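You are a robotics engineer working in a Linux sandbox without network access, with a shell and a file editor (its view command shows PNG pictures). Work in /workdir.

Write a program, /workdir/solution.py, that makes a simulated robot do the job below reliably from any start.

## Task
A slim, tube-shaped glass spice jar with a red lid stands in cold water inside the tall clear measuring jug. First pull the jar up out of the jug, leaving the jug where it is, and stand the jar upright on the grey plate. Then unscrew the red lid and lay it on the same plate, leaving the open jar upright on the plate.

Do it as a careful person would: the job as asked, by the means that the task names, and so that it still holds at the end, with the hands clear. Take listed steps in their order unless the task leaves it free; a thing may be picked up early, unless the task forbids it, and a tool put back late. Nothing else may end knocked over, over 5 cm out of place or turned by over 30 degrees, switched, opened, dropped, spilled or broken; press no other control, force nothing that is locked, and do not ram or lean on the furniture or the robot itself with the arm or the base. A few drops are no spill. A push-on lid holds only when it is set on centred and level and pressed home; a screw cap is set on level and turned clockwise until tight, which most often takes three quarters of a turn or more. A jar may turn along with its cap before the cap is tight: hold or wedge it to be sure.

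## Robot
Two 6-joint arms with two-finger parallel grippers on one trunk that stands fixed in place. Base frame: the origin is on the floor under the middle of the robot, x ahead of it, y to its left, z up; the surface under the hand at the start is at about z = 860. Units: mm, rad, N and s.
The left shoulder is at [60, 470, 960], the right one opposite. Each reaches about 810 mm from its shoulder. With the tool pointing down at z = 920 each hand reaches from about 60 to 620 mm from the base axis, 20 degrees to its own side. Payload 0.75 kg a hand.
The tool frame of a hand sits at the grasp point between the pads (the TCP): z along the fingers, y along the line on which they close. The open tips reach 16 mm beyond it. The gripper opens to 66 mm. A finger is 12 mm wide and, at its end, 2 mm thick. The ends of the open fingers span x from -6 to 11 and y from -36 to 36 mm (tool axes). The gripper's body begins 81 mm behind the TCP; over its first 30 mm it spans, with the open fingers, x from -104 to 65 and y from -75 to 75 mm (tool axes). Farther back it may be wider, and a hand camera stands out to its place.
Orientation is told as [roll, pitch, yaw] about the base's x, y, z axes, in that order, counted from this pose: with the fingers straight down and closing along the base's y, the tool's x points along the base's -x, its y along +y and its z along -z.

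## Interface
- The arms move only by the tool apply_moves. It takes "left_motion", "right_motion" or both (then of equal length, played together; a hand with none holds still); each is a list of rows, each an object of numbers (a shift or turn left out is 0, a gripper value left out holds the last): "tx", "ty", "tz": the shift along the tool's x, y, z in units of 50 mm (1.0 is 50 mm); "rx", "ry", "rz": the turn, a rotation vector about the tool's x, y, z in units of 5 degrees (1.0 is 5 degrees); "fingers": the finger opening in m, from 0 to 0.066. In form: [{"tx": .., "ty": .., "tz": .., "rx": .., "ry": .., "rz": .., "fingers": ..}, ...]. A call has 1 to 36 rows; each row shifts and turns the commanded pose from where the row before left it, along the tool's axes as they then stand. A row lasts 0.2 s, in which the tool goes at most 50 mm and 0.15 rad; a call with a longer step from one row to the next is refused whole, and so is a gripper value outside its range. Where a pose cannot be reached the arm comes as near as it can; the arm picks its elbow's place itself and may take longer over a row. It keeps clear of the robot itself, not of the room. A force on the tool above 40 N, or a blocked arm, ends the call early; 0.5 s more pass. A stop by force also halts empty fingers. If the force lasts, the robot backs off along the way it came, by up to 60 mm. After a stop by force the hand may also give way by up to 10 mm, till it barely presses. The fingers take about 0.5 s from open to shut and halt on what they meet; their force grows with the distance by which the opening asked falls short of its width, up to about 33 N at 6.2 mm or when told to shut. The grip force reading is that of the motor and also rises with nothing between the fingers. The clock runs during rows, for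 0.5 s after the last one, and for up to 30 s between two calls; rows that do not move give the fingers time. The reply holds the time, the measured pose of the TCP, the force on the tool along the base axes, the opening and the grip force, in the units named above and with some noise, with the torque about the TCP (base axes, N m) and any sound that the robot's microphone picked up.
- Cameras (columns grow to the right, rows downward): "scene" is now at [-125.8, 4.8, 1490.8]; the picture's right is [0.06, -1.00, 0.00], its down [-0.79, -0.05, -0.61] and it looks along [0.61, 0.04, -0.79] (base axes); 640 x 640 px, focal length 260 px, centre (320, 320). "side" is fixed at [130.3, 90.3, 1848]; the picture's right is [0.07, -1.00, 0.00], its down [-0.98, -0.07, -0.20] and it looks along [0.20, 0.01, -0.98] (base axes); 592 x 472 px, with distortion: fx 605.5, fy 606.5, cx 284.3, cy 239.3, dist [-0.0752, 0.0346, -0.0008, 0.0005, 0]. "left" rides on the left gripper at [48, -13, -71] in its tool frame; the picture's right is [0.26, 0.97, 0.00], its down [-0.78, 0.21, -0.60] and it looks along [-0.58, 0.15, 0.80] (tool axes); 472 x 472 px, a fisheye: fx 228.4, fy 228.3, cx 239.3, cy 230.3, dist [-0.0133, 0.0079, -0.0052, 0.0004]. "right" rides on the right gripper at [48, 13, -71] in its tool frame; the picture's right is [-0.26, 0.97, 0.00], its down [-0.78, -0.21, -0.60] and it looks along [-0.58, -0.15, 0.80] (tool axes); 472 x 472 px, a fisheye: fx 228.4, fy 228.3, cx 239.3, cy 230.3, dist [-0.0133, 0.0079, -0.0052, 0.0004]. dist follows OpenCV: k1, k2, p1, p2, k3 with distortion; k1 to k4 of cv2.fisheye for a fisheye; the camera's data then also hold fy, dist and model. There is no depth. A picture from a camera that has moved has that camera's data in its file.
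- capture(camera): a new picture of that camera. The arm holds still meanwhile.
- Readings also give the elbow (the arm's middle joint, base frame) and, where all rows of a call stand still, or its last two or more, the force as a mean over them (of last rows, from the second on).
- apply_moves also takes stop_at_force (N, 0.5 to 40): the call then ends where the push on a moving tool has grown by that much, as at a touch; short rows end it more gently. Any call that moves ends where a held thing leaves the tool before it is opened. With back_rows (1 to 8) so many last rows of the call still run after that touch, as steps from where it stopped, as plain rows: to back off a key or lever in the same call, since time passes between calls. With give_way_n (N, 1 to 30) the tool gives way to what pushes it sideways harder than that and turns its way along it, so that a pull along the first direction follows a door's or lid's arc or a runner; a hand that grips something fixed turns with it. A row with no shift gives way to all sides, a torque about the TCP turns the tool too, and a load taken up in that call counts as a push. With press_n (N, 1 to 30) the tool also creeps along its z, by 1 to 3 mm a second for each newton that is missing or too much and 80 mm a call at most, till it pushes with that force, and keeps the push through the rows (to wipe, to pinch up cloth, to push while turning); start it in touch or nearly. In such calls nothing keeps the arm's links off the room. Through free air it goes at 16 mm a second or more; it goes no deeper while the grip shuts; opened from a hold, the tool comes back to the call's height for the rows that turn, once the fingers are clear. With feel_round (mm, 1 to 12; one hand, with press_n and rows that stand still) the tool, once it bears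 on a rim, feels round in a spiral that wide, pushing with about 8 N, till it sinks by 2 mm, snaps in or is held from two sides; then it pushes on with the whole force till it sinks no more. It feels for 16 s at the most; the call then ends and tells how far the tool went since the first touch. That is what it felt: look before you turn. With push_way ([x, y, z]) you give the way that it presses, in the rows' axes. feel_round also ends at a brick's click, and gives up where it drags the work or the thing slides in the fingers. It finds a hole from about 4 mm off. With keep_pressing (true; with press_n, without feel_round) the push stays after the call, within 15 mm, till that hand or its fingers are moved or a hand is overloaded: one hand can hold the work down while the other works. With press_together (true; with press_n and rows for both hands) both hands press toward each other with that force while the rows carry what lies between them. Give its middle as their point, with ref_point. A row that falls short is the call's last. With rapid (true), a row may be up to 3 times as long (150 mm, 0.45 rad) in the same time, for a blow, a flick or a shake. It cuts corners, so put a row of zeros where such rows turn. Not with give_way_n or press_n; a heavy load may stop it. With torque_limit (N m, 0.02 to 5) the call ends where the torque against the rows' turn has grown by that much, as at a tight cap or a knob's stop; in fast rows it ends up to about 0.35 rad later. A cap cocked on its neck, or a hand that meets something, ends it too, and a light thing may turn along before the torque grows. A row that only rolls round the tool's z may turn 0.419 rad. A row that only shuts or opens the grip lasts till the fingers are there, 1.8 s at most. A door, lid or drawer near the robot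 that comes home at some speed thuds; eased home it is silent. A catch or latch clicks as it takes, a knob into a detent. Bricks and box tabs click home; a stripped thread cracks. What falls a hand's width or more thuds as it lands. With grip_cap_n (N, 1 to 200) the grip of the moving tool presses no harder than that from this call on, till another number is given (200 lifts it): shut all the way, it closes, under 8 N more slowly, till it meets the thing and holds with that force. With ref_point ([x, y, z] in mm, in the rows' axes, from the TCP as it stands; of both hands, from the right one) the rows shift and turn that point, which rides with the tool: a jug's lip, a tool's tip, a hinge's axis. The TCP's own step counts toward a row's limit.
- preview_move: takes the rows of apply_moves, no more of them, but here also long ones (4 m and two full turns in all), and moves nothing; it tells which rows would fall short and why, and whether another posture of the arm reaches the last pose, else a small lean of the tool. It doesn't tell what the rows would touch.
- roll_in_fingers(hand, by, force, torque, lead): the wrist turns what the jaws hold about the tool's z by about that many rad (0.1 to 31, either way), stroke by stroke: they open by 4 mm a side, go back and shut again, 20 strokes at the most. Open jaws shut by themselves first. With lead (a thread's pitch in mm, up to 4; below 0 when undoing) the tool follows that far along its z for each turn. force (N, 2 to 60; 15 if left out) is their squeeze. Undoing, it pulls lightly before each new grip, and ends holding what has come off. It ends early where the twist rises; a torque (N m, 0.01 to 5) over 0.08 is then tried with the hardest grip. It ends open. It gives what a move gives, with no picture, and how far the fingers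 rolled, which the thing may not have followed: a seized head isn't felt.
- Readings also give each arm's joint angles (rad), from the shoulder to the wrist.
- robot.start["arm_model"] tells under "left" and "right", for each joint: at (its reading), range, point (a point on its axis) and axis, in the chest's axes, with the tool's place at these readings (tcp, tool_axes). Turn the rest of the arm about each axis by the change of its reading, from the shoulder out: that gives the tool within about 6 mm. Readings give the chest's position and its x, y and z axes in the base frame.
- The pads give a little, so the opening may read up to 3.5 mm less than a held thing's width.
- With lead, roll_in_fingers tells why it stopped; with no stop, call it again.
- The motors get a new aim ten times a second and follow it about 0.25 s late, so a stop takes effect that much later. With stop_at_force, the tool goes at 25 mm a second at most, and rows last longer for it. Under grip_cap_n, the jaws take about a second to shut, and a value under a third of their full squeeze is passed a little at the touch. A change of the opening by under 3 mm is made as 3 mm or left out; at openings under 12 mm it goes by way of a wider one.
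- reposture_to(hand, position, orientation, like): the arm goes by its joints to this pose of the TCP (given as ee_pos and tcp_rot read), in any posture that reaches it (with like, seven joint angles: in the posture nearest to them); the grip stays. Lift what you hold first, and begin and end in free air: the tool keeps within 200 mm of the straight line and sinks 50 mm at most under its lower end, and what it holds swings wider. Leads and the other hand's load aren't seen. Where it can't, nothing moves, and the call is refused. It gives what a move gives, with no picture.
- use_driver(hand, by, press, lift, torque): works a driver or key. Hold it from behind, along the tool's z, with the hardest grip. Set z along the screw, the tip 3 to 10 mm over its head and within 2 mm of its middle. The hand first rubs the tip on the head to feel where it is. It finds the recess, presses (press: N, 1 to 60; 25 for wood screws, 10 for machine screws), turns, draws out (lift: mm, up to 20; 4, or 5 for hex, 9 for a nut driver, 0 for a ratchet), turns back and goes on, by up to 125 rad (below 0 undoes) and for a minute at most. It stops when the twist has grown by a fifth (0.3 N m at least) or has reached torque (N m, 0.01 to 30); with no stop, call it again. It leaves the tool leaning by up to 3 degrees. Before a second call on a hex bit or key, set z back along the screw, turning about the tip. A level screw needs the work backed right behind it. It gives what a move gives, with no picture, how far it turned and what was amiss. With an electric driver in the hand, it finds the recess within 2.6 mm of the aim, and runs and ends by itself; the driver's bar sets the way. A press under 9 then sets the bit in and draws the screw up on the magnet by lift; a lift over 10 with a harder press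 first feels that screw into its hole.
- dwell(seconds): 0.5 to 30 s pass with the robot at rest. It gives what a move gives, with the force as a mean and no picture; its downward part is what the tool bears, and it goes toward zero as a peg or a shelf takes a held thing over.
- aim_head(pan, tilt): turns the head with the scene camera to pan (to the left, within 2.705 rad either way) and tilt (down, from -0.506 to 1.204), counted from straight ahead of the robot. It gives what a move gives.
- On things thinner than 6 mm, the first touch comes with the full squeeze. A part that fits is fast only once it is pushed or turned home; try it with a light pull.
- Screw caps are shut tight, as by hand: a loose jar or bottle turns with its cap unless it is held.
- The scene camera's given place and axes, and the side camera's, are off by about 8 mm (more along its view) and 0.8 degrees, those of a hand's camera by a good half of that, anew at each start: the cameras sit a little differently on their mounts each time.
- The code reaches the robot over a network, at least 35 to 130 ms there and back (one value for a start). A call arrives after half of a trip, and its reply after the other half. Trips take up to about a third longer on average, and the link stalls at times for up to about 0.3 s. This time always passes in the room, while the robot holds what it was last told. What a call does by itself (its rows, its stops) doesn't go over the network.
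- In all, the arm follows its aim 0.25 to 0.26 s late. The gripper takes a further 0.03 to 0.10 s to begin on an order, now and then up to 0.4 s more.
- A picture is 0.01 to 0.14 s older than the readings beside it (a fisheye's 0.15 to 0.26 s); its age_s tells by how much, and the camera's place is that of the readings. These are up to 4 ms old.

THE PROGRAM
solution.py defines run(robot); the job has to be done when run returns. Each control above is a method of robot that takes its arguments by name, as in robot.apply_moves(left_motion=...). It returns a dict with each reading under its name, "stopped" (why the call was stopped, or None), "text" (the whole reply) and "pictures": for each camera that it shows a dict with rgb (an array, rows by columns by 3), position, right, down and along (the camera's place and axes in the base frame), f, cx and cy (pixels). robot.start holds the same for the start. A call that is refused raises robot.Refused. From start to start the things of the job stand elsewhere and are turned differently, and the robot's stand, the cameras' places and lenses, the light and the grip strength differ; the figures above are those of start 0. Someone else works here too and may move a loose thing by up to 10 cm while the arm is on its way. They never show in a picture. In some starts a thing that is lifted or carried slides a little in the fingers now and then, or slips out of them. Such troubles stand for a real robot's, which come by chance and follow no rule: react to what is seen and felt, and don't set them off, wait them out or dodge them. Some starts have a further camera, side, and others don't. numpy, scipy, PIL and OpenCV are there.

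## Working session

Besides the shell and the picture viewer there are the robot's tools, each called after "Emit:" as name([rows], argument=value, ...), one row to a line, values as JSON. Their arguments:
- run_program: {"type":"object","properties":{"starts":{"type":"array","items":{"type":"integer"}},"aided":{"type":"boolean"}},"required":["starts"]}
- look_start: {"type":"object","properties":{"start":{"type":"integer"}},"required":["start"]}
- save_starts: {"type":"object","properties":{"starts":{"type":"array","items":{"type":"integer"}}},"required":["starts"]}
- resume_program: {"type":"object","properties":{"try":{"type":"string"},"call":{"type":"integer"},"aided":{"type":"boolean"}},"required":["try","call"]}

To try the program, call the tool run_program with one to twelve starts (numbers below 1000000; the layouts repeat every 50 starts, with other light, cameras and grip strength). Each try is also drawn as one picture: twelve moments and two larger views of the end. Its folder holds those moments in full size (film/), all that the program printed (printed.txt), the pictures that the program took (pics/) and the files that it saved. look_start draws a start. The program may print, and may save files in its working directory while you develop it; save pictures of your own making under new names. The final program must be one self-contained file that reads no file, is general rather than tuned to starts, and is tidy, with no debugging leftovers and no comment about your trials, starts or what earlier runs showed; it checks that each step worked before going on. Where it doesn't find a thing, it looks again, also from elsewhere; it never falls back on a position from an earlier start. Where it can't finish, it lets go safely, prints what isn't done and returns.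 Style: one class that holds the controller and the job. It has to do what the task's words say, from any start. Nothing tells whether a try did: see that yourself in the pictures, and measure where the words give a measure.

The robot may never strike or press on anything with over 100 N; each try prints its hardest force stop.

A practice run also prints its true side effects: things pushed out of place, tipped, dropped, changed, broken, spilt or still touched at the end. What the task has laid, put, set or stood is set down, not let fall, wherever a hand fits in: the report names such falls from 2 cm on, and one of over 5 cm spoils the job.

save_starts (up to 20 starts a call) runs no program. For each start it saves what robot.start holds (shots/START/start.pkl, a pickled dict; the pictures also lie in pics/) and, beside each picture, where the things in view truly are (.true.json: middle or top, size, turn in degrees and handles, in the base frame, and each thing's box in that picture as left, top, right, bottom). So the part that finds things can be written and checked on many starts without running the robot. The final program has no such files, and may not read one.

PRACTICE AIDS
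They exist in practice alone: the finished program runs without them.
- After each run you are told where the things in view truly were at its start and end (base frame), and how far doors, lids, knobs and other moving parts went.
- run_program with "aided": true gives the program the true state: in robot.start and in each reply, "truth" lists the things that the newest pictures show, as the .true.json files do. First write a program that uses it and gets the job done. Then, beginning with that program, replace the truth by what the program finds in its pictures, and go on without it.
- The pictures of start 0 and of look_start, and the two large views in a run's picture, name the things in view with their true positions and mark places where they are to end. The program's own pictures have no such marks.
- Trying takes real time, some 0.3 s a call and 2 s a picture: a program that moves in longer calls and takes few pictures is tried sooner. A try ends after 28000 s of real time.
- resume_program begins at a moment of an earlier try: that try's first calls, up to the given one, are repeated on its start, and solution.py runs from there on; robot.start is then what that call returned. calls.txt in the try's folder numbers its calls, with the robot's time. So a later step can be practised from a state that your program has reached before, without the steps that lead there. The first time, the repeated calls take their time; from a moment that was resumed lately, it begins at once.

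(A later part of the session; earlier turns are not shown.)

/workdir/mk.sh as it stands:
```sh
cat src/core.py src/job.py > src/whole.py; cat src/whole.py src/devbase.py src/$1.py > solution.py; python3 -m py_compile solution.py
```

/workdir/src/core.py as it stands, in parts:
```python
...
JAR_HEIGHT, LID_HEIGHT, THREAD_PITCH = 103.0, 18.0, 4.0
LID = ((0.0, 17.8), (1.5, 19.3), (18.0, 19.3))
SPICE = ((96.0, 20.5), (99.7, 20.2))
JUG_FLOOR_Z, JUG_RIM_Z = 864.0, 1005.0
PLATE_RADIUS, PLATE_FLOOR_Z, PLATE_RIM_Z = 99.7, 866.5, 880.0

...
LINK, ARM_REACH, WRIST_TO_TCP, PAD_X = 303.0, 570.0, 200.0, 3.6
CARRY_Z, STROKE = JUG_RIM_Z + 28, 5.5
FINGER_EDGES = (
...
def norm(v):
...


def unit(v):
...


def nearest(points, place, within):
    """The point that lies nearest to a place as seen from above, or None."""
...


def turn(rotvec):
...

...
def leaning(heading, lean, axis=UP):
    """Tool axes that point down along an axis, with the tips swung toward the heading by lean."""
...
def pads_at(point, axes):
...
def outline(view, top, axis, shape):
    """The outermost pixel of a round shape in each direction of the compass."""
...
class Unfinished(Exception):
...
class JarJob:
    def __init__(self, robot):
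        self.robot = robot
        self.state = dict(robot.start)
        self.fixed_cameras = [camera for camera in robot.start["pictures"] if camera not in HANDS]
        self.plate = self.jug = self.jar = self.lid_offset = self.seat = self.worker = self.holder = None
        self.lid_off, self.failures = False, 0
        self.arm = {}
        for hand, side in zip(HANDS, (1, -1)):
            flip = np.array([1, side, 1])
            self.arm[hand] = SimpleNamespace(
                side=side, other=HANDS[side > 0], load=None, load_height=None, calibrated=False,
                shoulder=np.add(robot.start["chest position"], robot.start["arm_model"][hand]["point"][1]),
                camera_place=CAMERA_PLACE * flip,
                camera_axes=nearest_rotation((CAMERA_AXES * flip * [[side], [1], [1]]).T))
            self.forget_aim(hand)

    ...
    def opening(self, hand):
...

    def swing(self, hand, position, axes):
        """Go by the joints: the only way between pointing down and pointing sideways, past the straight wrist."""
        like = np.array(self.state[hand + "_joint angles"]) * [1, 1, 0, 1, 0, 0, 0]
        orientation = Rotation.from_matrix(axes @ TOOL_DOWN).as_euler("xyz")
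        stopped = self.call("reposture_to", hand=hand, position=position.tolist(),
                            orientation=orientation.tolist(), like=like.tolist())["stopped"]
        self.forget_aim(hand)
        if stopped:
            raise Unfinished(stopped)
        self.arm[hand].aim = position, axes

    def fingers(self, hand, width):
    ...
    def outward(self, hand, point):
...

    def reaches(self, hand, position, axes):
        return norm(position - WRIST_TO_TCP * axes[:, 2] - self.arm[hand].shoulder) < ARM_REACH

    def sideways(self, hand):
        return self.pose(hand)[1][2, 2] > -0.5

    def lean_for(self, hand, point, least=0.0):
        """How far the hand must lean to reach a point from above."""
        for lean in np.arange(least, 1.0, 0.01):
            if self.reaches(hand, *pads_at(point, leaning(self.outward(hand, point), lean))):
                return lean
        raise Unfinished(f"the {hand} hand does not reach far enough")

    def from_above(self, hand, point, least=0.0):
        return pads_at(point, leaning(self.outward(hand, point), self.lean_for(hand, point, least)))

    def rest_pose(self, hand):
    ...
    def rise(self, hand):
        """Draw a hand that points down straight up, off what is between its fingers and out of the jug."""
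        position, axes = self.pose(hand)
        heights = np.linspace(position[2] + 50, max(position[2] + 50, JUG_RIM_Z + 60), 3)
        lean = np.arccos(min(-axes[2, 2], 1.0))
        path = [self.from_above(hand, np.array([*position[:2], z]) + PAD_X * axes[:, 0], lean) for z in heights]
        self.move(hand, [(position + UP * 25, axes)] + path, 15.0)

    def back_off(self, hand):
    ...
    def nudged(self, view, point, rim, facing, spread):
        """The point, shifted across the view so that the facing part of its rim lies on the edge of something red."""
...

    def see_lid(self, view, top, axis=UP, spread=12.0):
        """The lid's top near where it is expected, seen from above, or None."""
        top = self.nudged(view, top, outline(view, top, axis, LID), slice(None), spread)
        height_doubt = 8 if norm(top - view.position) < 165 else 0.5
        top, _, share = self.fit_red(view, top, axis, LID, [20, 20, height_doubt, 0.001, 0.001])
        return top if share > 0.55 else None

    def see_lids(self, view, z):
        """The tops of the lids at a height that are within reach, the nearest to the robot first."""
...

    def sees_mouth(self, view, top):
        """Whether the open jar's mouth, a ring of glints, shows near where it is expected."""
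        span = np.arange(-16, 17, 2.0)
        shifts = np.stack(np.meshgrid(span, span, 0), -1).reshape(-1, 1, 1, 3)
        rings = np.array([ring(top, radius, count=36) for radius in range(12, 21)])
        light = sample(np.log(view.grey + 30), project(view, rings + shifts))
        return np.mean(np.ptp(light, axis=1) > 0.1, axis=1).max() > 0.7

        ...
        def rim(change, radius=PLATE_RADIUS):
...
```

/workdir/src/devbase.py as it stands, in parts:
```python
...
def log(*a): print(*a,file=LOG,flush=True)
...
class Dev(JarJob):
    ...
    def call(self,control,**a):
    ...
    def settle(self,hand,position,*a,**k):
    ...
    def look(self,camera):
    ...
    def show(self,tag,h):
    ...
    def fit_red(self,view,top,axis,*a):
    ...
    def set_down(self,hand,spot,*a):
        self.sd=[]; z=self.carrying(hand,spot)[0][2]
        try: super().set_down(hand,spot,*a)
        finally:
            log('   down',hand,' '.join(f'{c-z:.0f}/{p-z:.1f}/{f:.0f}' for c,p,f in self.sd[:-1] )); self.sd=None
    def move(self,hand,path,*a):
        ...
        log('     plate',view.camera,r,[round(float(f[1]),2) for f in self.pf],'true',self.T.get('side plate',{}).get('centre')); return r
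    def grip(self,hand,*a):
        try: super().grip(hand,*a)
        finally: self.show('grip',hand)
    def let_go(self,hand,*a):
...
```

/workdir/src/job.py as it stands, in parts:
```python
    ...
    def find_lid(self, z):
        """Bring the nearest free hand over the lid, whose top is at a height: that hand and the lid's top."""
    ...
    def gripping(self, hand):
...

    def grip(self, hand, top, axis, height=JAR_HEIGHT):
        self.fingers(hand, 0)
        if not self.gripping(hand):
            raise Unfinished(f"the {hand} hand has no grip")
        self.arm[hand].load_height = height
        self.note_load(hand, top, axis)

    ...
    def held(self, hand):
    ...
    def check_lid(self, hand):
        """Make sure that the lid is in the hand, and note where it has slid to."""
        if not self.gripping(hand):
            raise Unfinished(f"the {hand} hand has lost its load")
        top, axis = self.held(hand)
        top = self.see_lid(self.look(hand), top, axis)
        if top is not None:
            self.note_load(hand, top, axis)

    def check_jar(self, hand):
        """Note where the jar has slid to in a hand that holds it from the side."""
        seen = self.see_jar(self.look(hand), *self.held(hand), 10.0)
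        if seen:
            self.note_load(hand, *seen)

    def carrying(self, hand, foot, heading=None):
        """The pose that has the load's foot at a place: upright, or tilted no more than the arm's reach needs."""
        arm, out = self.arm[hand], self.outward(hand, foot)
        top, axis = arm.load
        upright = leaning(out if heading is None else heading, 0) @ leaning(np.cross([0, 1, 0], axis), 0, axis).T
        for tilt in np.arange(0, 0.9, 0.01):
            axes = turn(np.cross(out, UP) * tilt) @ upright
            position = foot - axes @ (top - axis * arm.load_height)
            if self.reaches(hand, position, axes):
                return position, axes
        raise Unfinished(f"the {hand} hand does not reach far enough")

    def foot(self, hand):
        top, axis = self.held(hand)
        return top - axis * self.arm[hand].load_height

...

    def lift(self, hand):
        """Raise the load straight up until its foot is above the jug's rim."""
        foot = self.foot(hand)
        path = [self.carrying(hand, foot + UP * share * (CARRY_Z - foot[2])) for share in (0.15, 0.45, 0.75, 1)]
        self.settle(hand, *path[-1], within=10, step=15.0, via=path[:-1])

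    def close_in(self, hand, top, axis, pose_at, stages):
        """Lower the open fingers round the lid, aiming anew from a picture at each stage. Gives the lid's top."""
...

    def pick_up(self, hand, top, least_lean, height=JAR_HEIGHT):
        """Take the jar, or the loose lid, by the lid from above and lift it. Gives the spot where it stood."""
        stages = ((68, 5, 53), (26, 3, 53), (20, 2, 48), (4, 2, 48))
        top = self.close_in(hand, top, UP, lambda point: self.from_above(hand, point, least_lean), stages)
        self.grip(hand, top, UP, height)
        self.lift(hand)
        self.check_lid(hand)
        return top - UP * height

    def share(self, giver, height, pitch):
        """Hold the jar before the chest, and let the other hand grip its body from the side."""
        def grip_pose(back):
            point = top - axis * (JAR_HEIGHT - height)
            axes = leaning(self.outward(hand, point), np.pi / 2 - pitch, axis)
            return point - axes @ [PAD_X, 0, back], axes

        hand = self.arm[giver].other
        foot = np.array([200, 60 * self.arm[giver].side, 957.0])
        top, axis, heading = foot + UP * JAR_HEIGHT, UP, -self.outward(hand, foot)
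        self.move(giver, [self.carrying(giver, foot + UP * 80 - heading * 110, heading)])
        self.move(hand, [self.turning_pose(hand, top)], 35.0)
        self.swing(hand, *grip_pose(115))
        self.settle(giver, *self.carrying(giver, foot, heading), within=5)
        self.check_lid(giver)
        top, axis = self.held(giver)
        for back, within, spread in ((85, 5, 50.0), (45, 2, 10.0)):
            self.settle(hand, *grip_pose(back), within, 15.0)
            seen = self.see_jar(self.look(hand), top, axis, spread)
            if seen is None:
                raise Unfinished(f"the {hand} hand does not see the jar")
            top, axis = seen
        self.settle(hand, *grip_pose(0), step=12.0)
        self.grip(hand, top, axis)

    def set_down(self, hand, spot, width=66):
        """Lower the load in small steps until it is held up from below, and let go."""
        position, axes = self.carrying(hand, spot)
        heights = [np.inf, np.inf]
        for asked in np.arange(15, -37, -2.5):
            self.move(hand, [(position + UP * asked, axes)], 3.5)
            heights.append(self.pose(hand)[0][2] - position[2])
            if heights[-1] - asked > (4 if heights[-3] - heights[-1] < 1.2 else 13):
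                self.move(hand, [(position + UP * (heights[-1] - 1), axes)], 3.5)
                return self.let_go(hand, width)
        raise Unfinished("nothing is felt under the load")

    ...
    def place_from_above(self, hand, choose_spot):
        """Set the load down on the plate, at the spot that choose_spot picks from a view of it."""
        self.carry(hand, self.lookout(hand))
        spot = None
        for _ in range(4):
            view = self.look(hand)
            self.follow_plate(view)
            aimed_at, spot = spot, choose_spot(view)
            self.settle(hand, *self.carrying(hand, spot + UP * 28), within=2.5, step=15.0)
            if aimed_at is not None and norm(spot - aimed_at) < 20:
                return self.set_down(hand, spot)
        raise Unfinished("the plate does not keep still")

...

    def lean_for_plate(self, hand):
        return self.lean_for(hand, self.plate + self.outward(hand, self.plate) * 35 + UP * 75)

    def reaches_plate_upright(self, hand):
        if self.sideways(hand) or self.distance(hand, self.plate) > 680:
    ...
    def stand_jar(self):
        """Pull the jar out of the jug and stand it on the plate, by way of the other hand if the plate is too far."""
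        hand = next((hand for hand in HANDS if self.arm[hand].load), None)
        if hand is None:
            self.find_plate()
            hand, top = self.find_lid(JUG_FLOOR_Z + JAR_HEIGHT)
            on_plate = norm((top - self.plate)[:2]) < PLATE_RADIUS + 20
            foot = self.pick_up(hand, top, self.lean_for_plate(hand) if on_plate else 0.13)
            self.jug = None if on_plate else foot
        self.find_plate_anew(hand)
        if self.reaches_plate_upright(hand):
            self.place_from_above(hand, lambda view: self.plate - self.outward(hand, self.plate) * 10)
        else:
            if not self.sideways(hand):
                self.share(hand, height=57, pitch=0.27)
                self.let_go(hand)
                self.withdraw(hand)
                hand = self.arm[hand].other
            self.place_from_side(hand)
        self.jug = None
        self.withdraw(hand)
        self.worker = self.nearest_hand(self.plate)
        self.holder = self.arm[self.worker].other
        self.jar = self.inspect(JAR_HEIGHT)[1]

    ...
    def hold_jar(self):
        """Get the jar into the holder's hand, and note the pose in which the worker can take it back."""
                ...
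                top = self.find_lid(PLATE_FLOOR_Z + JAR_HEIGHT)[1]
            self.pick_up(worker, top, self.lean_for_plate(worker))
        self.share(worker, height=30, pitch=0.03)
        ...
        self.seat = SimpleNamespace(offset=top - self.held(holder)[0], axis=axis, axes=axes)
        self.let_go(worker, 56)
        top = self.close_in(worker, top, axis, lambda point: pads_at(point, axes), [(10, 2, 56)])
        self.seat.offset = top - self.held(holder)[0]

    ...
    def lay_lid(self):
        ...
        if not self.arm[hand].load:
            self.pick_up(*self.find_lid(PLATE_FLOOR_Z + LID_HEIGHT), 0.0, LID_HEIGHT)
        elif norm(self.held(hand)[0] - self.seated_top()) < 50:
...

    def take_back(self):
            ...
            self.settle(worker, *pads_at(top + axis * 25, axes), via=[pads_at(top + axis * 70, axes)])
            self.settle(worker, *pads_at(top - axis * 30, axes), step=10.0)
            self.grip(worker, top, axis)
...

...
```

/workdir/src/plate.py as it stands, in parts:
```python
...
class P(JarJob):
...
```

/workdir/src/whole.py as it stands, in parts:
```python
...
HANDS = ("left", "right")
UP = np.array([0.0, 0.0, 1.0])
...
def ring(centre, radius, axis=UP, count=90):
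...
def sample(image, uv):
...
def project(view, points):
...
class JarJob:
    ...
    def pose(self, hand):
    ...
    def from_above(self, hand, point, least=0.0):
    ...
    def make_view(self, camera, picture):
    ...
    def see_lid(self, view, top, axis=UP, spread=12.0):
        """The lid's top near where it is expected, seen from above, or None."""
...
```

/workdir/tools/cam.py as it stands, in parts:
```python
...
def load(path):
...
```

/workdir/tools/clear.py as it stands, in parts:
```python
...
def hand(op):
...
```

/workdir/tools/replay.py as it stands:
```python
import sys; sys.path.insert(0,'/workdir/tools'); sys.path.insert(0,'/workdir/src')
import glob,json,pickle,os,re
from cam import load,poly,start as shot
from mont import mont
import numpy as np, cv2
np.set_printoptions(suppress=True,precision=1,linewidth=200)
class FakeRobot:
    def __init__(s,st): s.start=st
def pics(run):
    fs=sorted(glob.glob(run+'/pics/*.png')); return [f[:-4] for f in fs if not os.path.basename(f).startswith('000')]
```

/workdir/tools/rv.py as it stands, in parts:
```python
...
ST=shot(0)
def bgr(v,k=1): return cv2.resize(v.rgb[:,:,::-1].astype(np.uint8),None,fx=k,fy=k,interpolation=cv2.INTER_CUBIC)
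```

View /workdir/out/m.png

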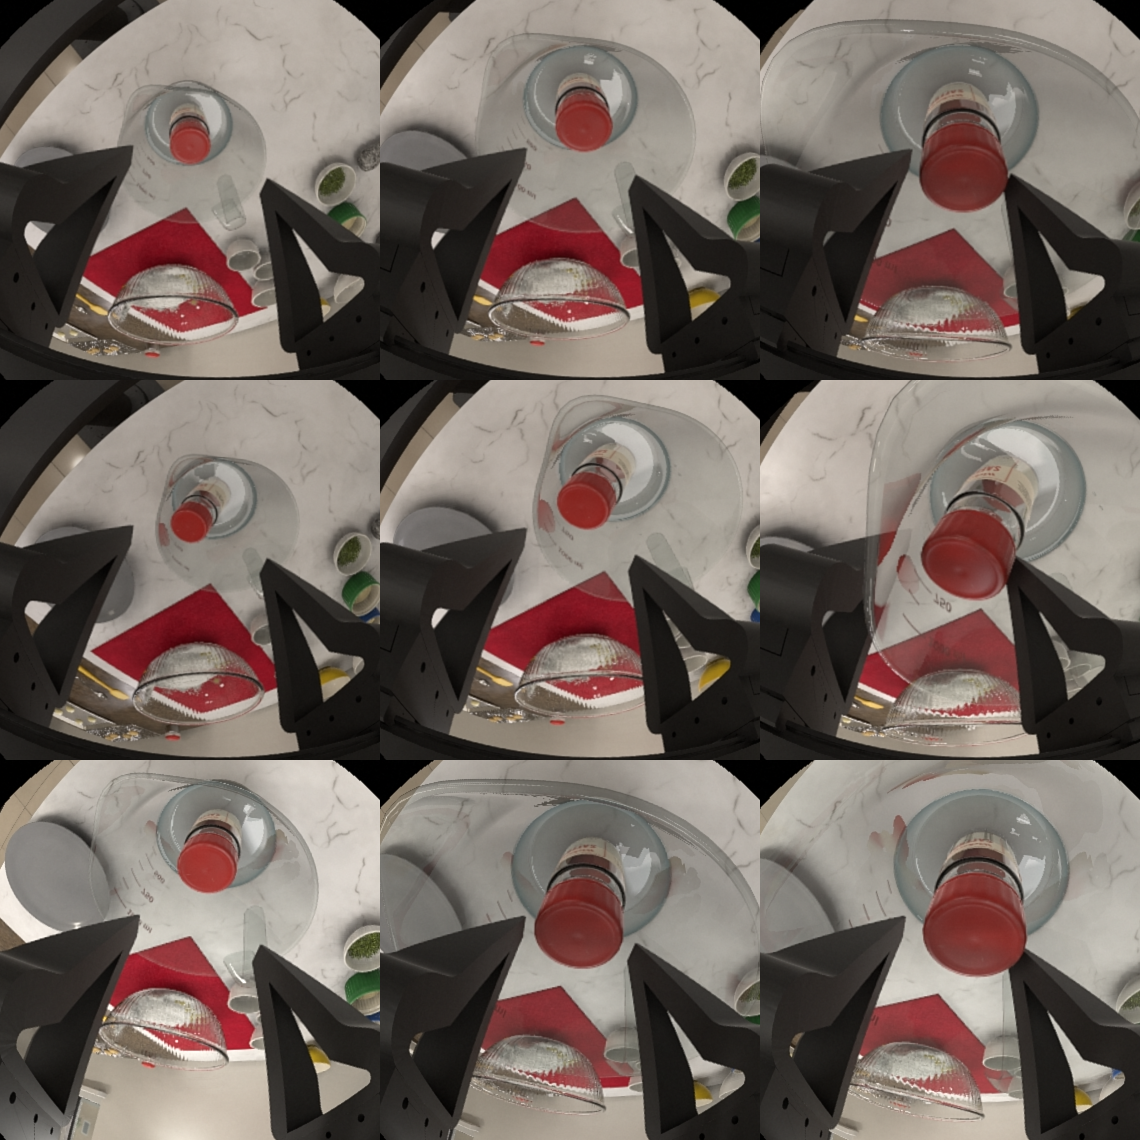

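```bash
cd /workdir; grep -h "^   grip" runs/01[356]_start*/log.txt | sed 's/.* op \([0-9.]*\) .*/\1/' | sort -n | uniq -c | awk '{printf "%s:%s ",$2,$1}'; echo; cat > tools/first.py <<'E'
import sys; sys.path[:0]=['/workdir/tools','/workdir/src']
from rv import *
import glob,os
def some_views(run,ks):
    rec=pickle.load(open(run+'/log.pkl','rb')); P=pics(run)[-len(rec):]; out=[]
    for k in ks:
        r,p=rec[k],P[k]
        j=JarJob(FakeRobot(ST)); j.state=r['state']
        for h,a in pickle.loads(r['arm']).items(): vars(j.arm[h]).update(a)
        v=j.make_view(r['camera'],load(p)); v.tag=r['tag']; v.T=r['T']; v.j=j; v.k=k; out.append(v)
    return out
def first_hand(run,n=2):
    rec=pickle.load(open(run+'/log.pkl','rb')); k=[i for i,r in enumerate(rec) if r['camera'] in HANDS][:n]
    return some_views(run,k)
E
cat > /tmp/t.py <<'E'
import sys; sys.path[:0]=['/workdir/tools']
from first import *
ims=[]
for run in sorted(glob.glob('runs/01[56]_start*'))[:16]:
    v=first_hand(run,1)[0]; c=project(v,np.array(v.T['lid']['centre']))*1.6; x,y=c.astype(int)
    ims.append(bgr(v,1.6)[y-140:y+160,x-140:x+160])
cv2.imwrite('out/m.png',np.vstack([np.hstack(ims[i:i+4]) for i in (0,4,8,12)]))
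E
python3 /tmp/t.py
```

```text
37.2:3 37.4:10 37.5:3 37.6:4 37.7:9 37.8:7 37.9:4 38.0:11 38.1:10 38.2:6 38.3:1 38.4:4 38.5:1 38.6:3 38.7:4 38.8:1 38.9:1 39.2:1 39.4:1 39.6:1 39.7:1 39.8:5 40.0:3 40.1:3 40.2:1 40.3:1 40.6:1 40.8:5 40.9:2 41.0:10 41.1:6 41.2:1 41.3:1 41.4:1 41.5:1 41.6:2 41.8:1 41.9:3 42.0:3 42.1:1 42.2:3 42.4:2 42.5:2 42.6:1 42.7:1 46.0:1 
```

View /workdir/out/m.png

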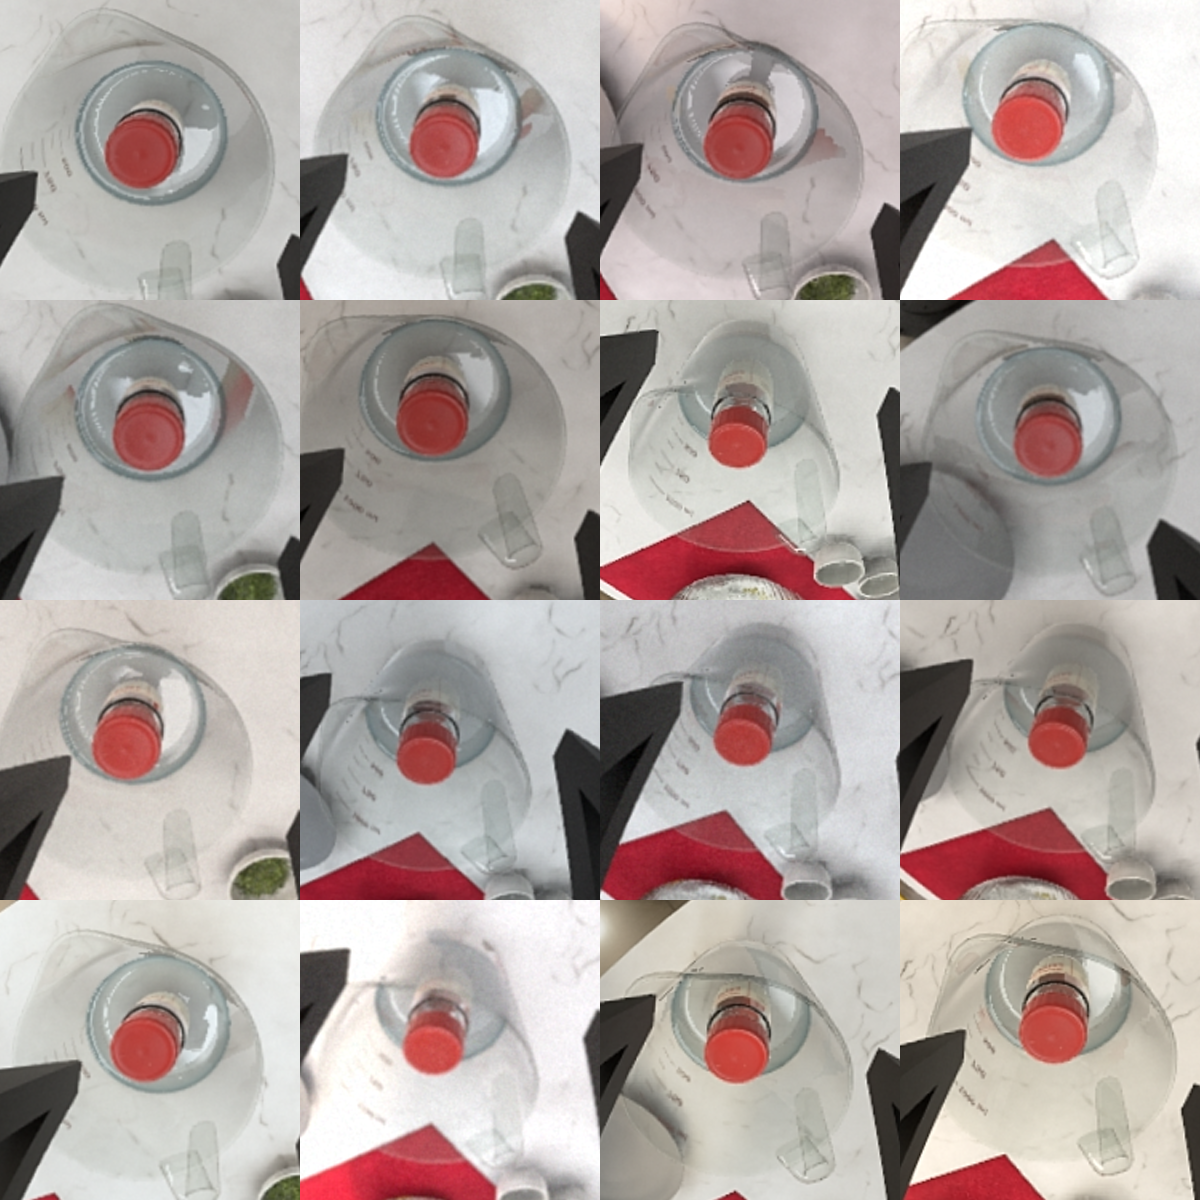

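```bash
cd /workdir; cat > /tmp/t.py <<'E'
import sys; sys.path[:0]=['/workdir/tools']
from first import *
from multiprocessing import Pool
def score(v,light,c,r,shifts):
    rings=np.array([ring(c,q,count=48) for q in (r-1.5,r+2)])
    L=sample(light,project(v,rings+shifts))
    return np.clip(L[:,1]-L[:,0],-0.04,0.06).mean(1)/0.06
span=np.arange(-6,6.1,1.0); SH=np.stack(np.meshgrid(span,span,0),-1).reshape(-1,1,1,3)
def one(run):
    out=[]
    for v in first_hand(run,3):
        top=v.j.see_lid(v,np.array(v.T['lid']['centre'])+[0,0,9],spread=20)
        if top is None: continue
        light=np.log(cv2.GaussianBlur(v.rgb[...,0],(0,0),0.8)+30); row=[]
        for z in (890,900,910,920):
            best=max((score(v,light,np.r_[top[:2],z+top[2]-967],r,SH).max(),r) for r in np.arange(42,58,0.5))
            s=score(v,light,np.r_[top[:2],z+top[2]-967],best[1],SH); row.append([best[1],*SH[s.argmax(),0,0,:2],best[0]])
        out.append(row)
    return out
with Pool(2) as p: R=[r for r in p.map(one,sorted(glob.glob('runs/01[56]_start*'))) if len(r)==3]
R=np.array(R); np.set_printoptions(precision=2,suppress=True,linewidth=200)
print(R.shape); print(np.median(R,0).reshape(3,-1)); print(np.std(R,0).reshape(3,-1)); print(R[:,:,2,3].T)
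E
python3 /tmp/t.py
```

```text
(17, 3, 4, 4)
[[56.5   5.   -4.    0.92 54.    3.   -1.    0.93 51.5   0.    1.    0.92 50.   -4.    3.    0.92]
 [57.5   5.   -4.    0.98 54.5   3.   -1.    0.98 52.   -1.    0.    0.99 49.   -3.    1.    0.99]
 [57.5   6.   -4.    0.82 54.5   4.   -1.    0.85 51.5   0.    1.    0.85 48.   -3.    2.    0.85]]
[[1.02 3.27 2.75 0.12 0.92 3.17 2.03 0.08 0.81 2.39 1.82 0.08 0.89 2.08 1.8  0.1 ]
 [0.44 2.66 2.5  0.08 0.91 2.76 2.16 0.05 0.96 2.87 1.89 0.05 1.03 2.16 1.61 0.07]
 [0.23 2.68 2.98 0.08 0.54 3.15 2.37 0.05 0.55 3.07 2.12 0.05 0.61 2.56 1.56 0.1 ]]
[[1.   0.96 0.98 0.96 1.   0.97 0.8  0.92 1.   0.76 0.85 0.81 0.99 0.8  0.91 0.91 0.91]
 [1.   1.   1.   0.96 1.   0.91 0.86 0.98 1.   0.92 0.87 0.9  1.   1.   1.   0.89 0.99]
 [0.94 0.94 0.88 0.85 0.83 0.81 0.83 0.82 0.89 0.88 0.9  0.75 0.86 0.85 0.88 0.8  0.79]]
```

```bash
cd /workdir; cat > /tmp/t.py <<'E'
import sys; sys.path[:0]=['/workdir/tools']
from first import *
from multiprocessing import Pool
import time
def see_jug(view, top):
    span=np.arange(-45,45.1,1.5)
    centres=top+np.stack(np.meshgrid(span,span,-57),-1).reshape(-1,3)
    rings=np.array([ring(0,radius,count=48) for radius in (50.5,54)])
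    uv=project(view,centres[:,None,None]+rings)
    light=sample(np.log(view.grey+30),uv)
    rise=(light[:,1]-light[:,0])*(sample(view.hidden,uv).max(1)==0)
    best=np.clip(rise,-0.03,0.1).sum(1).argmax()
    return centres[best],np.mean(rise[best]>0.025)
def one(run):
    rec=pickle.load(open(run+'/log.pkl','rb')); out=[]
    ks=[i for i,r in enumerate(rec) if r['camera'] in HANDS][:2]
    ks+=[i for i,r in enumerate(rec) if r['tag']=='unscrew'][:1]
    if '566' in run: ks+=[9,10,11,16,17]
    for v in some_views(run,ks):
        top=v.j.see_lid(v,np.array(v.T['lid']['centre'])+[0,0,9],spread=20)
        if top is None: continue
        t=time.time(); c,s=see_jug(v,top); true=np.array(v.T['measuring jug']['centre'])-[15,0,0]-v.T['lid']['centre']
        out.append(f"#{v.k} {(c-top)[0]:.0f},{(c-top)[1]:.0f} ({true[0]:.0f},{true[1]:.0f}) {s:.2f}")
    return run[5:]+' '+' | '.join(out)+f' t{time.time()-t:.2f}'
with Pool(2) as p: print('\n'.join(p.map(one,sorted(glob.glob('runs/01[56]_start*')))))
E
python3 /tmp/t.py
```

```text
015_start14 #2 3,0 (0,0) 1.00 | #3 2,2 (0,0) 1.00 | #15 -12,27 (16,391) 0.60 t0.05
015_start17 #2 2,2 (0,0) 0.85 | #3 2,2 (0,0) 0.96 | #15 -33,18 (32,258) 0.54 t0.04
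015_start2 #2 2,0 (0,0) 0.96 | #3 2,0 (0,0) 1.00 | #15 12,17 (28,197) 0.42 t0.04
015_start21 #2 -6,0 (0,0) 0.94 | #3 -4,-3 (0,0) 0.98 | #15 -4,28 (48,302) 0.44 t0.07
015_start28 #2 -2,2 (0,0) 0.98 | #3 -2,0 (0,0) 1.00 | #11 28,19 (48,204) 0.56 t0.06
015_start35 #2 -8,-2 (0,0) 0.98 | #3 -6,-2 (0,0) 0.92 | #16 -9,20 (26,344) 0.50 t0.04
015_start39 #2 -2,2 (0,0) 0.75 | #3 0,0 (0,0) 0.94 | #15 -6,24 (43,385) 0.54 t0.04
015_start9 #2 2,2 (0,0) 0.85 | #3 2,2 (0,0) 0.96 | #15 -40,26 (-77,176) 0.46 t0.04
016_start101 #2 0,-2 (0,0) 0.90 | #3 0,-3 (0,0) 0.98 t0.04
016_start153 #2 -2,2 (0,0) 0.77 | #3 0,-2 (0,0) 0.98 | #15 14,-22 (-11,252) 0.46 t0.04
016_start206 #2 -3,2 (0,0) 0.81 | #3 -2,0 (0,0) 0.98 | #15 -4,26 (23,248) 0.60 t0.04
016_start258 #2 2,6 (0,0) 0.83 | #3 2,6 (0,0) 0.94 | #16 -42,-42 (38,239) 0.44 t0.04
016_start310 #2 2,2 (0,0) 0.90 | #3 2,2 (0,0) 1.00 | #15 12,-20 (19,341) 0.48 t0.04
016_start361 #2 -2,0 (0,0) 0.83 | #3 0,0 (0,0) 0.98 | #15 0,-39 (38,271) 0.48 t0.04
016_start412 #2 -2,0 (0,0) 1.00 | #3 -3,3 (0,0) 0.98 | #16 30,-12 (-46,227) 0.42 t0.04
016_start463 #2 -3,2 (0,0) 0.96 | #3 -4,3 (0,0) 0.96 | #15 -3,26 (-1,390) 0.52 t0.04
016_start515 #3 4,6 (0,0) 0.94 | #15 6,-21 (-34,340) 0.54 t0.04
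016_start566 #2 -6,-2 (0,0) 0.85 | #3 -3,-2 (0,0) 0.96 | #9 6,28 (9,30) 0.85 | #10 6,28 (9,30) 0.79 | #11 6,28 (9,30) 0.77 | #16 6,27 (12,29) 0.79 | #17 8,27 (12,29) 0.79 t0.04
```

```bash
cd /workdir; grep -n "MARK" runs/016_start412/log.txt; sed -n 82,86p runs/016_start412/calls.txt; cat > src/exp9.py <<'E'
def run(robot):
    j=Dev(robot,('016_start412','unscrew')); hand=j.worker; top=j.jar
    lean=j.lean_for_plate(hand)
    top=j.close_in(hand,top,UP,lambda point:j.from_above(hand,point,lean),((68,5,56),(26,3,56),(4,2,56)))
    j.settle(hand,*j.from_above(hand,top-UP*25,lean),step=10.)
    j.grip(hand,top,UP)
    p,a=j.pose(hand)
    for k in range(1,13):
        try: j.move(hand,[(p+UP*14*k,a)],15.)
        except Unfinished as e: log(e); j.show('lost',hand); break
        j.show('up',hand)
    j.call('dwell',seconds=3); j.show('end',hand); j.look(hand)
E
sh mk.sh exp9
```

```text
3:== MARK stand_jar call 7 t 14.1
60:== MARK unscrew call 72 t 114.4
76:== MARK unscrew_again call 91 t 142.5
122:== MARK lay_lid call 142 t 241.6
140:== MARK stand_open_jar call 164 t 276.6
169:== MARK end call 199 t 340.2
82 127.8 s capture
83 129.1 s apply_moves
84 132.2 s apply_moves
85 133.7 s dwell
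86 134.5 s apply_moves
```

Emit:
resume_program(try="016_start412", call=72, aided=true)

```text
start 412: the program ran to its end; ended at 153 s after 26 calls; force stops 0; side effects: saffron jar/cap is still touched; picture: runs/017_start412/film.png
truly, at the start (base frame, mm): saffron jar middle [432.0, 100.0, 914.0], turned -90.0 degrees; side plate middle [476.0, -135.0, 870.0], turned 145.0 degrees; lid middle [432.0, 100.0, 958.0], turned -90.0 degrees; measuring jug middle [447.0, 100.0, 932.0], turned 0.0 degrees; pestle middle [622.0, 400.0, 879.0], turned -82.0 degrees; utensil drawer middle [563.0, 60.0, 742.0], slid to 0.0 (shut 0.0, open 340.0); dish of chopped pistachios middle [700.0, 200.0, 875.0], turned -90.0 degrees
truly, at the end (base frame, mm): saffron jar middle [481.0, -128.0, 1019.0], turned 174.0 degrees; side plate middle [476.0, -135.0, 870.0], turned 145.0 degrees; lid middle [482.0, -129.0, 1063.0], turned 174.0 degrees; measuring jug middle [447.0, 100.0, 932.0], turned 0.0 degrees; pinch bowl middle [763.0, -11.0, 881.0], turned -90.0 degrees; mixing bowl middle [800.0, -200.0, 919.0], turned -90.0 degrees; utensil drawer middle [563.0, 60.0, 742.0], slid to 0.0 (shut 0.0, open 340.0); fluted ramekin middle [837.0, 20.0, 879.0], turned -90.0 degrees; pestle middle [622.0, 400.0, 879.0], turned -82.0 degrees; place mat middle [860.0, -216.0, 861.0], its own corners [[620.0, -50.0, 862.0], [620.0, -383.0, 862.0], [1100.0, -383.0, 862.0], [1100.0, -50.0, 862.0]], 100% lying open; dish of chopped pistachios middle [700.0, 200.0, 875.0], turned -90.0 degrees
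truly, parts that move: utensil drawer slides from 0 (shut) to 340 (open) mm: 0 at the start, 0 to 0 on the way, 0 at the end
```

```bash
cd /workdir; tail -17 runs/017_start412/log.txt | cut -c1-200
```

```text
     red right [ 482.3 -134.2  968.1] [0. 0.] -> [ 481.3 -133.7  967.3] [-0.  0.] 0.90
   settle r [ 484.1 -131.4  942.7] [0.4 0.9 3.7] [ 0.5 -0.3 -2.8] [-0.2  0.6  4.1] [ 1.  -0.3 -2.4] lead [-0.4 -0.7  4.6]
   grip right 140.9 [ 484.  -132.5  939.4] z [  4.1   3.3 -57.1] F [4.8, 5.4, 8.6] T [-0.32, 0.29, -0.01] op 41.0 32.6 lid [ 479 -129  961] t0 y174 | jar [ 479 -129  916] t0 y174
   up right 141.7 [ 481.8 -134.4  943.7] z [  3.2   2.6 -57.2] F [-17.2, -12.2, -7.1] T [0.15, -0.26, -0.02] op 41.0 32.8 lid [ 477 -131  965] t1 y174 | jar [ 476 -131  920] t1 y174
   up right 142.5 [ 482.5 -133.8  957.9] z [  3.1   2.5 -57.2] F [-17.6, -13.4, -7.7] T [0.15, -0.29, -0.01] op 41.0 32.3 lid [ 477 -130  979] t1 y174 | jar [ 477 -131  935] t1 y174
   up right 143.7 [ 482.8 -133.8  973.4] z [  2.9   2.4 -57.2] F [-17.7, -13.4, -8.3] T [0.17, -0.41, 0.0] op 37.4 33.7 lid [ 476 -132  975] t1 y173 | jar [ 475 -131  930] t1 y173
   up right 144.5 [ 483.2 -133.9  988.4] z [  3.1   2.5 -57.2] F [-19.0, -15.3, -10.2] T [0.15, -0.37, -0.05] op 37.4 32.6 lid [ 476 -132  990] t1 y173 | jar [ 475 -131  945] t1 y173
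   up right 145.3 [ 482.8 -134.1 1003.3] z [  3.2   2.6 -57.2] F [-21.0, -15.9, -11.8] T [0.15, -0.38, -0.06] op 37.4 32.8 lid [ 475 -132 1005] t1 y173 | jar [ 475 -131  960] t1 y173
   up right 146.0 [ 483.9 -134.  1018.4] z [  3.4   2.7 -57.1] F [-24.0, -18.4, -11.9] T [0.14, -0.37, -0.05] op 37.4 33.4 lid [ 476 -132 1020] t1 y174 | jar [ 476 -131  975] t1 y174
   up right 146.9 [ 484.  -133.8 1031.6] z [  3.2   2.7 -57.1] F [-24.3, -19.1, -14.1] T [0.14, -0.36, -0.03] op 37.4 32.7 lid [ 476 -132 1033] t1 y174 | jar [ 476 -132  988] t1 y174
   up right 147.7 [ 483.7 -134.3 1045.5] z [  3.3   2.8 -57.1] F [-24.0, -19.8, -14.2] T [0.14, -0.35, -0.07] op 37.4 33.0 lid [ 475 -133 1046] t1 y174 | jar [ 475 -132 1002] t1 y174
   up right 148.4 [ 485.4 -133.3 1061.8] z [  3.8   3.2 -57.1] F [-7.8, -4.4, -2.1] T [0.07, -0.22, -0.08] op 37.4 33.5 lid [ 481 -129 1067] t2 y174 | jar [ 481 -128 1023] t2 y174
   KEY right hand out of reach, approached as far as the arm can row 1 (row 1: the arm is stretched; short by 14.0 mm and 0.0 rad)
right hand out of reach, approached as far as the arm can
   lost right 149.2 [ 485.1 -133.7 1058.5] z [  3.2   2.7 -57.1] F [-3.5, -2.7, -2.0] T [0.08, -0.3, -0.09] op 37.4 33.3 lid [ 481 -129 1061] t1 y174 | jar [ 481 -128 1017] t1 y174
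   end right 152.8 [ 485.1 -133.8 1059.1] z [  3.3   2.8 -57.1] F [-3.6, -2.2, -1.1] T [0.12, -0.32, -0.06] op 37.4 32.5 lid [ 482 -129 1063] t1 y174 | jar [ 481 -128 1019] t1 y174
  look #3 right lid [ 482 -129 1063] t1 y174 | jar [ 481 -128 1019] t1 y174
```

```bash
cd /workdir; cp src/core.py src/core_v3.py; cp src/job.py src/job_v3.py; python3 - <<'E'
c=open('src/core.py').read(); j=open('src/job.py').read()
def rep(s,a,b):
    assert s.count(a)==1,(s.count(a),a); return s.replace(a,b)
c=rep(c,"JUG_FLOOR_Z, JUG_RIM_Z = 864.0, 1005.0\n","JUG_FLOOR_Z, JUG_RIM_Z, WATER_DEPTH, WATER_RADIUS = 864.0, 1005.0, 57.0, 52.0\n")
c=rep(c,"self.plate = self.jug = self.jar =","self.plate = self.jug = self.plumb = self.jar =")
c=rep(c,'''    def swing(self''','''    def ease_to(self, hand, position, axes):
        """Go a short way to a pose where there is no room to overshoot, and make up for what falls short."""
        self.move(hand, [(position, axes)], 8.0)
        for _ in range(2):
            short = position - self.pose(hand)[0]
            if norm(short) > 2.0:
                self.arm[hand].lead += np.clip(short, -4, 4)
                self.move(hand, [(position, axes)], 4.0)

    def swing(self''')
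c=rep(c,'''    def lean_for(self, hand, point, least=0.0):
        """How far the hand must lean to reach a point from above."""
        for lean in np.arange(least, 1.0, 0.01):
            if self.reaches(hand, *pads_at(point, leaning(self.outward(hand, point), lean))):
                return lean
        raise Unfinished(f"the {hand} hand does not reach far enough")

    def from_above(self, hand, point, least=0.0):
        return pads_at(point, leaning(self.outward(hand, point), self.lean_for(hand, point, least)))
''','''    def reaching(self, hand, point, axes, tool_point=(PAD_X, 0, 0)):
        """The pose with a point of the tool at a place, tilted toward the shoulder as far as the arm's reach needs."""
        hinge = np.cross(self.outward(hand, point), UP)
        for tilt in np.arange(0, 1.0, 0.01):
            tilted = turn(hinge * tilt) @ axes
            position = point - tilted @ tool_point
            if norm(position - WRIST_TO_TCP * tilted[:, 2] - self.arm[hand].shoulder) < ARM_REACH:
                return position, tilted
        raise Unfinished(f"the {hand} hand does not reach far enough")

    def from_above(self, hand, point, lean=0.0, axis=UP):
        return self.reaching(hand, point, leaning(self.outward(hand, point), lean, axis))
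''')
c=rep(c,'''    def reaches(self, hand, position, axes):
        return norm(position - WRIST_TO_TCP * axes[:, 2] - self.arm[hand].shoulder) < ARM_REACH

''','')
c=rep(c,'''        lean = np.arccos(min(-axes[2, 2], 1.0))
        path = [self.from_above(hand, np.array([*position[:2], z]) + PAD_X * axes[:, 0], lean) for z in heights]
        self.move(hand, [(position + UP * 25, axes)] + path, 15.0)
''','''        path = [self.reaching(hand, np.array([*position[:2], z]), axes, np.zeros(3)) for z in heights]
        self.move(hand, [(position + UP * 25, axes)] + path, 15.0)
''')
c=rep(c,'''    def see_lid(self, view, top, axis=UP, spread=12.0):
        """The lid's top near where it is expected, seen from above, or None."""
        top = self.nudged(view, top, outline(view, top, axis, LID), slice(None), spread)
        height_doubt = 8 if norm(top - view.position) < 165 else 0.5
        top, _, share = self.fit_red(view, top, axis, LID, [20, 20, height_doubt, 0.001, 0.001])
        return top if share > 0.55 else None
''','''    def see_lid(self, view, top, axis=UP, slides=(0,)):
        """The lid's top near where it is expected or has slid down to, seen from above, or None."""
        fits = []
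        for guess in top - np.outer(slides, axis):
            guess = self.nudged(view, guess, outline(view, guess, axis, LID), slice(None), 12.0)
            height_doubt = 8 if norm(guess - view.position) < 165 else 0.5
            fits.append(self.fit_red(view, guess, axis, LID, [20, 20, height_doubt, 0.001, 0.001]))
        top, _, share = max(fits, key=lambda fit: fit[2])
        return top if share > 0.55 else None
''')
c=rep(c,'''    def sees_mouth(self''','''    def see_water(self, view, top):
        """The middle of the water's surface round the jar, by its dark edge, or None."""
        span = np.arange(-45, 46, 1.5)
        centres = top + np.stack(np.meshgrid(span, span, -WATER_DEPTH), -1).reshape(-1, 3)
        rings = np.array([ring(0, WATER_RADIUS + offset, count=48) for offset in (-1.5, 2)])
        uv = project(view, centres[:, None, None] + rings)
        light = sample(np.log(view.grey + 30), uv)
        rise = (light[:, 1] - light[:, 0]) * (sample(view.hidden, uv).max(1) == 0)
        best = np.clip(rise, -0.03, 0.1).sum(1).argmax()
        return centres[best] if np.mean(rise[best] > 0.025) > 0.65 else None

    def sees_mouth(self''')

j=rep(j,'''    def grip(self, hand, top, axis, height=JAR_HEIGHT):
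        self.fingers(hand, 0)
        if not self.gripping(hand):
            raise Unfinished(f"the {hand} hand has no grip")
''','''    def grip(self, hand, top, axis, height=JAR_HEIGHT, widest=46.0):
        self.fingers(hand, 0)
        if not self.gripping(hand) or self.opening(hand) > widest:
            raise Unfinished(f"the {hand} hand has no clean grip")
''')
j=rep(j,"top = self.see_lid(self.look(hand), top, axis)\n        if top is not None:","top = self.see_lid(self.look(hand), top, axis, slides=(0, 12, 24))\n        if top is not None:")
j=rep(j,"*self.held(hand), 10.0)","*self.held(hand), 25.0)")
a=j.index("    def carrying("); b=j.index("    def foot(")
j=j[:a]+'''    def carrying(self, hand, foot, heading=None):
        """The pose that has the load's foot at a place: upright, or tilted no more than the arm's reach needs."""
        top, axis = self.arm[hand].load
        heading = self.outward(hand, foot) if heading is None else heading
        upright = leaning(heading, 0) @ leaning(np.cross([0, 1, 0], axis), 0, axis).T
        return self.reaching(hand, foot, upright, top - axis * self.arm[hand].load_height)

'''+j[b:]
a=j.index("    def pick_up("); b=j.index("    def share(")
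j=j[:a]+'''    def pick_up(self, hand, top, depth, height=JAR_HEIGHT):
        """Take the jar, or the loose lid, from above with the pads at a depth under its top, and lift it."""
        farthest = self.plate + self.outward(hand, self.plate) * 35 + UP * 75
        lean = np.arccos(min(-self.from_above(hand, farthest)[1][2, 2], 1.0))
        top = self.close_in(hand, top, UP, lambda point: self.from_above(hand, point, lean), ((68, 5, 60), (22, 2, 60)))
        self.ease_to(hand, *self.from_above(hand, top - UP * depth, lean))
        self.grip(hand, top, UP, height)
        self.lift(hand)
        self.check_lid(hand)

    def draw_to_middle(self, hand, top, middle, lift):
        """Pinch the lid of a jar at the jug's wall and draw it inward: lightly to right it, or lifted to shift it."""
        out = self.outward(hand, middle)
        roll = np.arctan2(np.cross(out, top - middle)[2], out @ (top - middle))
        heading, lean = turn(UP * np.clip(roll, -2.8, 2.8)) @ out, norm((top - middle)[:2]) / 110

        def pinch_pose(point, share=1.0):
            return self.reaching(hand, point - heading * 2, leaning(heading, lean * share, self.plumb))

        top = self.close_in(hand, top, UP, pinch_pose, ((68, 5, 47), (24, 2, 47)))
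        self.ease_to(hand, *pinch_pose(top + UP * 8))
        self.call("apply_moves", grip_cap_n=200 if lift else 4, **{hand + "_motion": [{"fingers": 0.0}, {}]})
        if self.gripping(hand) and self.opening(hand) < 41:
            goal = np.array([*middle[:2], top[2] + 8])
            path = [pinch_pose(top + UP * 20), pinch_pose(goal + UP * 12)] if lift else []
            self.move(hand, path + [pinch_pose(goal, 1.0 if lift else 0.4)], 5.0)
        self.call("apply_moves", grip_cap_n=200, **{hand + "_motion": [{"fingers": 0.047}, {}, {}]})
        self.rise(hand)

    def centre_in_jug(self, hand, top):
        """Bring the jar to the jug's middle, the only place where the hand has room. Gives the lid's top."""
        lift = True
        for _ in range(5):
            self.settle(hand, *self.from_above(hand, top + UP * 68, JUG_LEAN), within=5)
            view = self.look(hand)
            top = nearest(self.see_lids(view, top[2]), top, 150)
            water = None if top is None else self.see_water(view, top)
            if water is None:
                raise Unfinished("the jar is not seen in the jug")
            if self.plumb is None:
                self.plumb = unit(top - water) if norm((top - water)[:2]) < 10 else UP
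            middle = water + self.plumb * WATER_DEPTH
            offset = norm((top - middle)[:2])
            if offset < 6:
                return top
            lift = offset < 24 or not lift
            self.draw_to_middle(hand, top, middle, lift)
            top = np.array([*middle[:2], JUG_FLOOR_Z + JAR_HEIGHT])
        raise Unfinished("the jar does not stay in the jug's middle")

    def pull_out(self, hand, top):
        """Take the jar by its lid, with the fingers as narrow as they can be, and lift it out of the jug."""
        def pose_at(point):
            return self.from_above(hand, point, JUG_LEAN, self.plumb)

        top = self.centre_in_jug(hand, top)
        top = self.close_in(hand, top, self.plumb, pose_at, ((26, 3, 53), (20, 2, 48), (10, 2, 43)))
        self.ease_to(hand, *pose_at(top + self.plumb * 3))
        self.grip(hand, top, self.plumb, widest=40.5)
        self.jug = top - self.plumb * JAR_HEIGHT
        self.lift(hand, self.plumb)
        self.check_lid(hand)

'''+j[b:]
j=rep(j,'''    def lift(self, hand):
        """Raise the load straight up until its foot is above the jug's rim."""
        foot = self.foot(hand)
        path = [self.carrying(hand, foot + UP * share * (CARRY_Z - foot[2])) for share in (0.15, 0.45, 0.75, 1)]
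''','''    def lift(self, hand, way=UP):
        """Raise the load straight up until its foot is above the jug's rim."""
        foot, axes = self.foot(hand), self.pose(hand)[1]
        tool_point = axes.T @ (foot - self.pose(hand)[0])
        places = foot + np.outer((0.15, 0.45, 0.75, 1), way * (CARRY_Z - foot[2]))
        path = [self.reaching(hand, place, axes, tool_point) for place in places]
''')
j=rep(j,"        self.settle(hand, *grip_pose(0), step=12.0)\n","        self.ease_to(hand, *grip_pose(0))\n")
j=rep(j,'''    def lean_for_plate(self, hand):
        return self.lean_for(hand, self.plate + self.outward(hand, self.plate) * 35 + UP * 75)

''','')
j=rep(j,'''            on_plate = norm((top - self.plate)[:2]) < PLATE_RADIUS + 20
            foot = self.pick_up(hand, top, self.lean_for_plate(hand) if on_plate else 0.13)
            self.jug = None if on_plate else foot
''','''            if norm((top - self.plate)[:2]) < PLATE_RADIUS + 20:
                self.pick_up(hand, top, depth=-3)
            else:
                self.pull_out(hand, top)
''')
j=rep(j,"self.pick_up(worker, top, self.lean_for_plate(worker))","self.pick_up(worker, top, BODY_DEPTH)")
j=rep(j,"self.pick_up(*self.find_lid(PLATE_FLOOR_Z + LID_HEIGHT), 0.0, LID_HEIGHT)","self.pick_up(*self.find_lid(PLATE_FLOOR_Z + LID_HEIGHT), -3, LID_HEIGHT)")
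j=rep(j,"top - axis * 30, axes","top - axis * BODY_DEPTH, axes")
j=rep(j,"height=57, pitch=0.27","height=53, pitch=0.27")
j=rep(j,"self.let_go(worker, 56)\n        top = self.close_in(worker, top, axis, lambda point: pads_at(point, axes), [(10, 2, 56)])","self.let_go(worker, 60)\n        top = self.close_in(worker, top, axis, lambda point: pads_at(point, axes), [(10, 2, 56)])")
j=j.replace("spot + UP * 28","spot + UP * 38")
j=rep(j,"np.arange(15, -37, -2.5)","np.arange(33, -37, -3.0)")
c=rep(c,"CARRY_Z, STROKE = JUG_RIM_Z + 28, 5.5","CARRY_Z, BODY_DEPTH, JUG_LEAN, STROKE = JUG_RIM_Z + 28, 30.0, 0.1, 5.5")
open('src/core.py','w').write(c); open('src/job.py','w').write(j)
d=open('src/devbase.py').read()
d=rep(d,"""    def grip(self,hand,*a):
        try: super().grip(hand,*a)""","""    def see_water(self,view,top):
        r=super().see_water(view,top); log('     water',None if r is None else r-top); return r
    def ease_to(self,hand,position,*a,**k):
        self.goal=position; self.errs=[]
        try: super().ease_to(hand,position,*a,**k)
        finally: self.goal=None
        log('   ease',hand[0],position,*self.errs,'lead',self.arm[hand].lead)
    def rise(self,hand):
        self.show('rise',hand); super().rise(hand)
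    def grip(self,hand,*a,**k):
        try: super().grip(hand,*a,**k)""")
d=rep(d,"for c,p,f in self.sd[:-1] ))","for c,p,f in self.sd[-8:-1] ))")
open('src/devbase.py','w').write(d)
E
grep -n "lean_for\|reaches(" src/core.py src/job.py; sh mk.sh full
```

```text
(no output)
```

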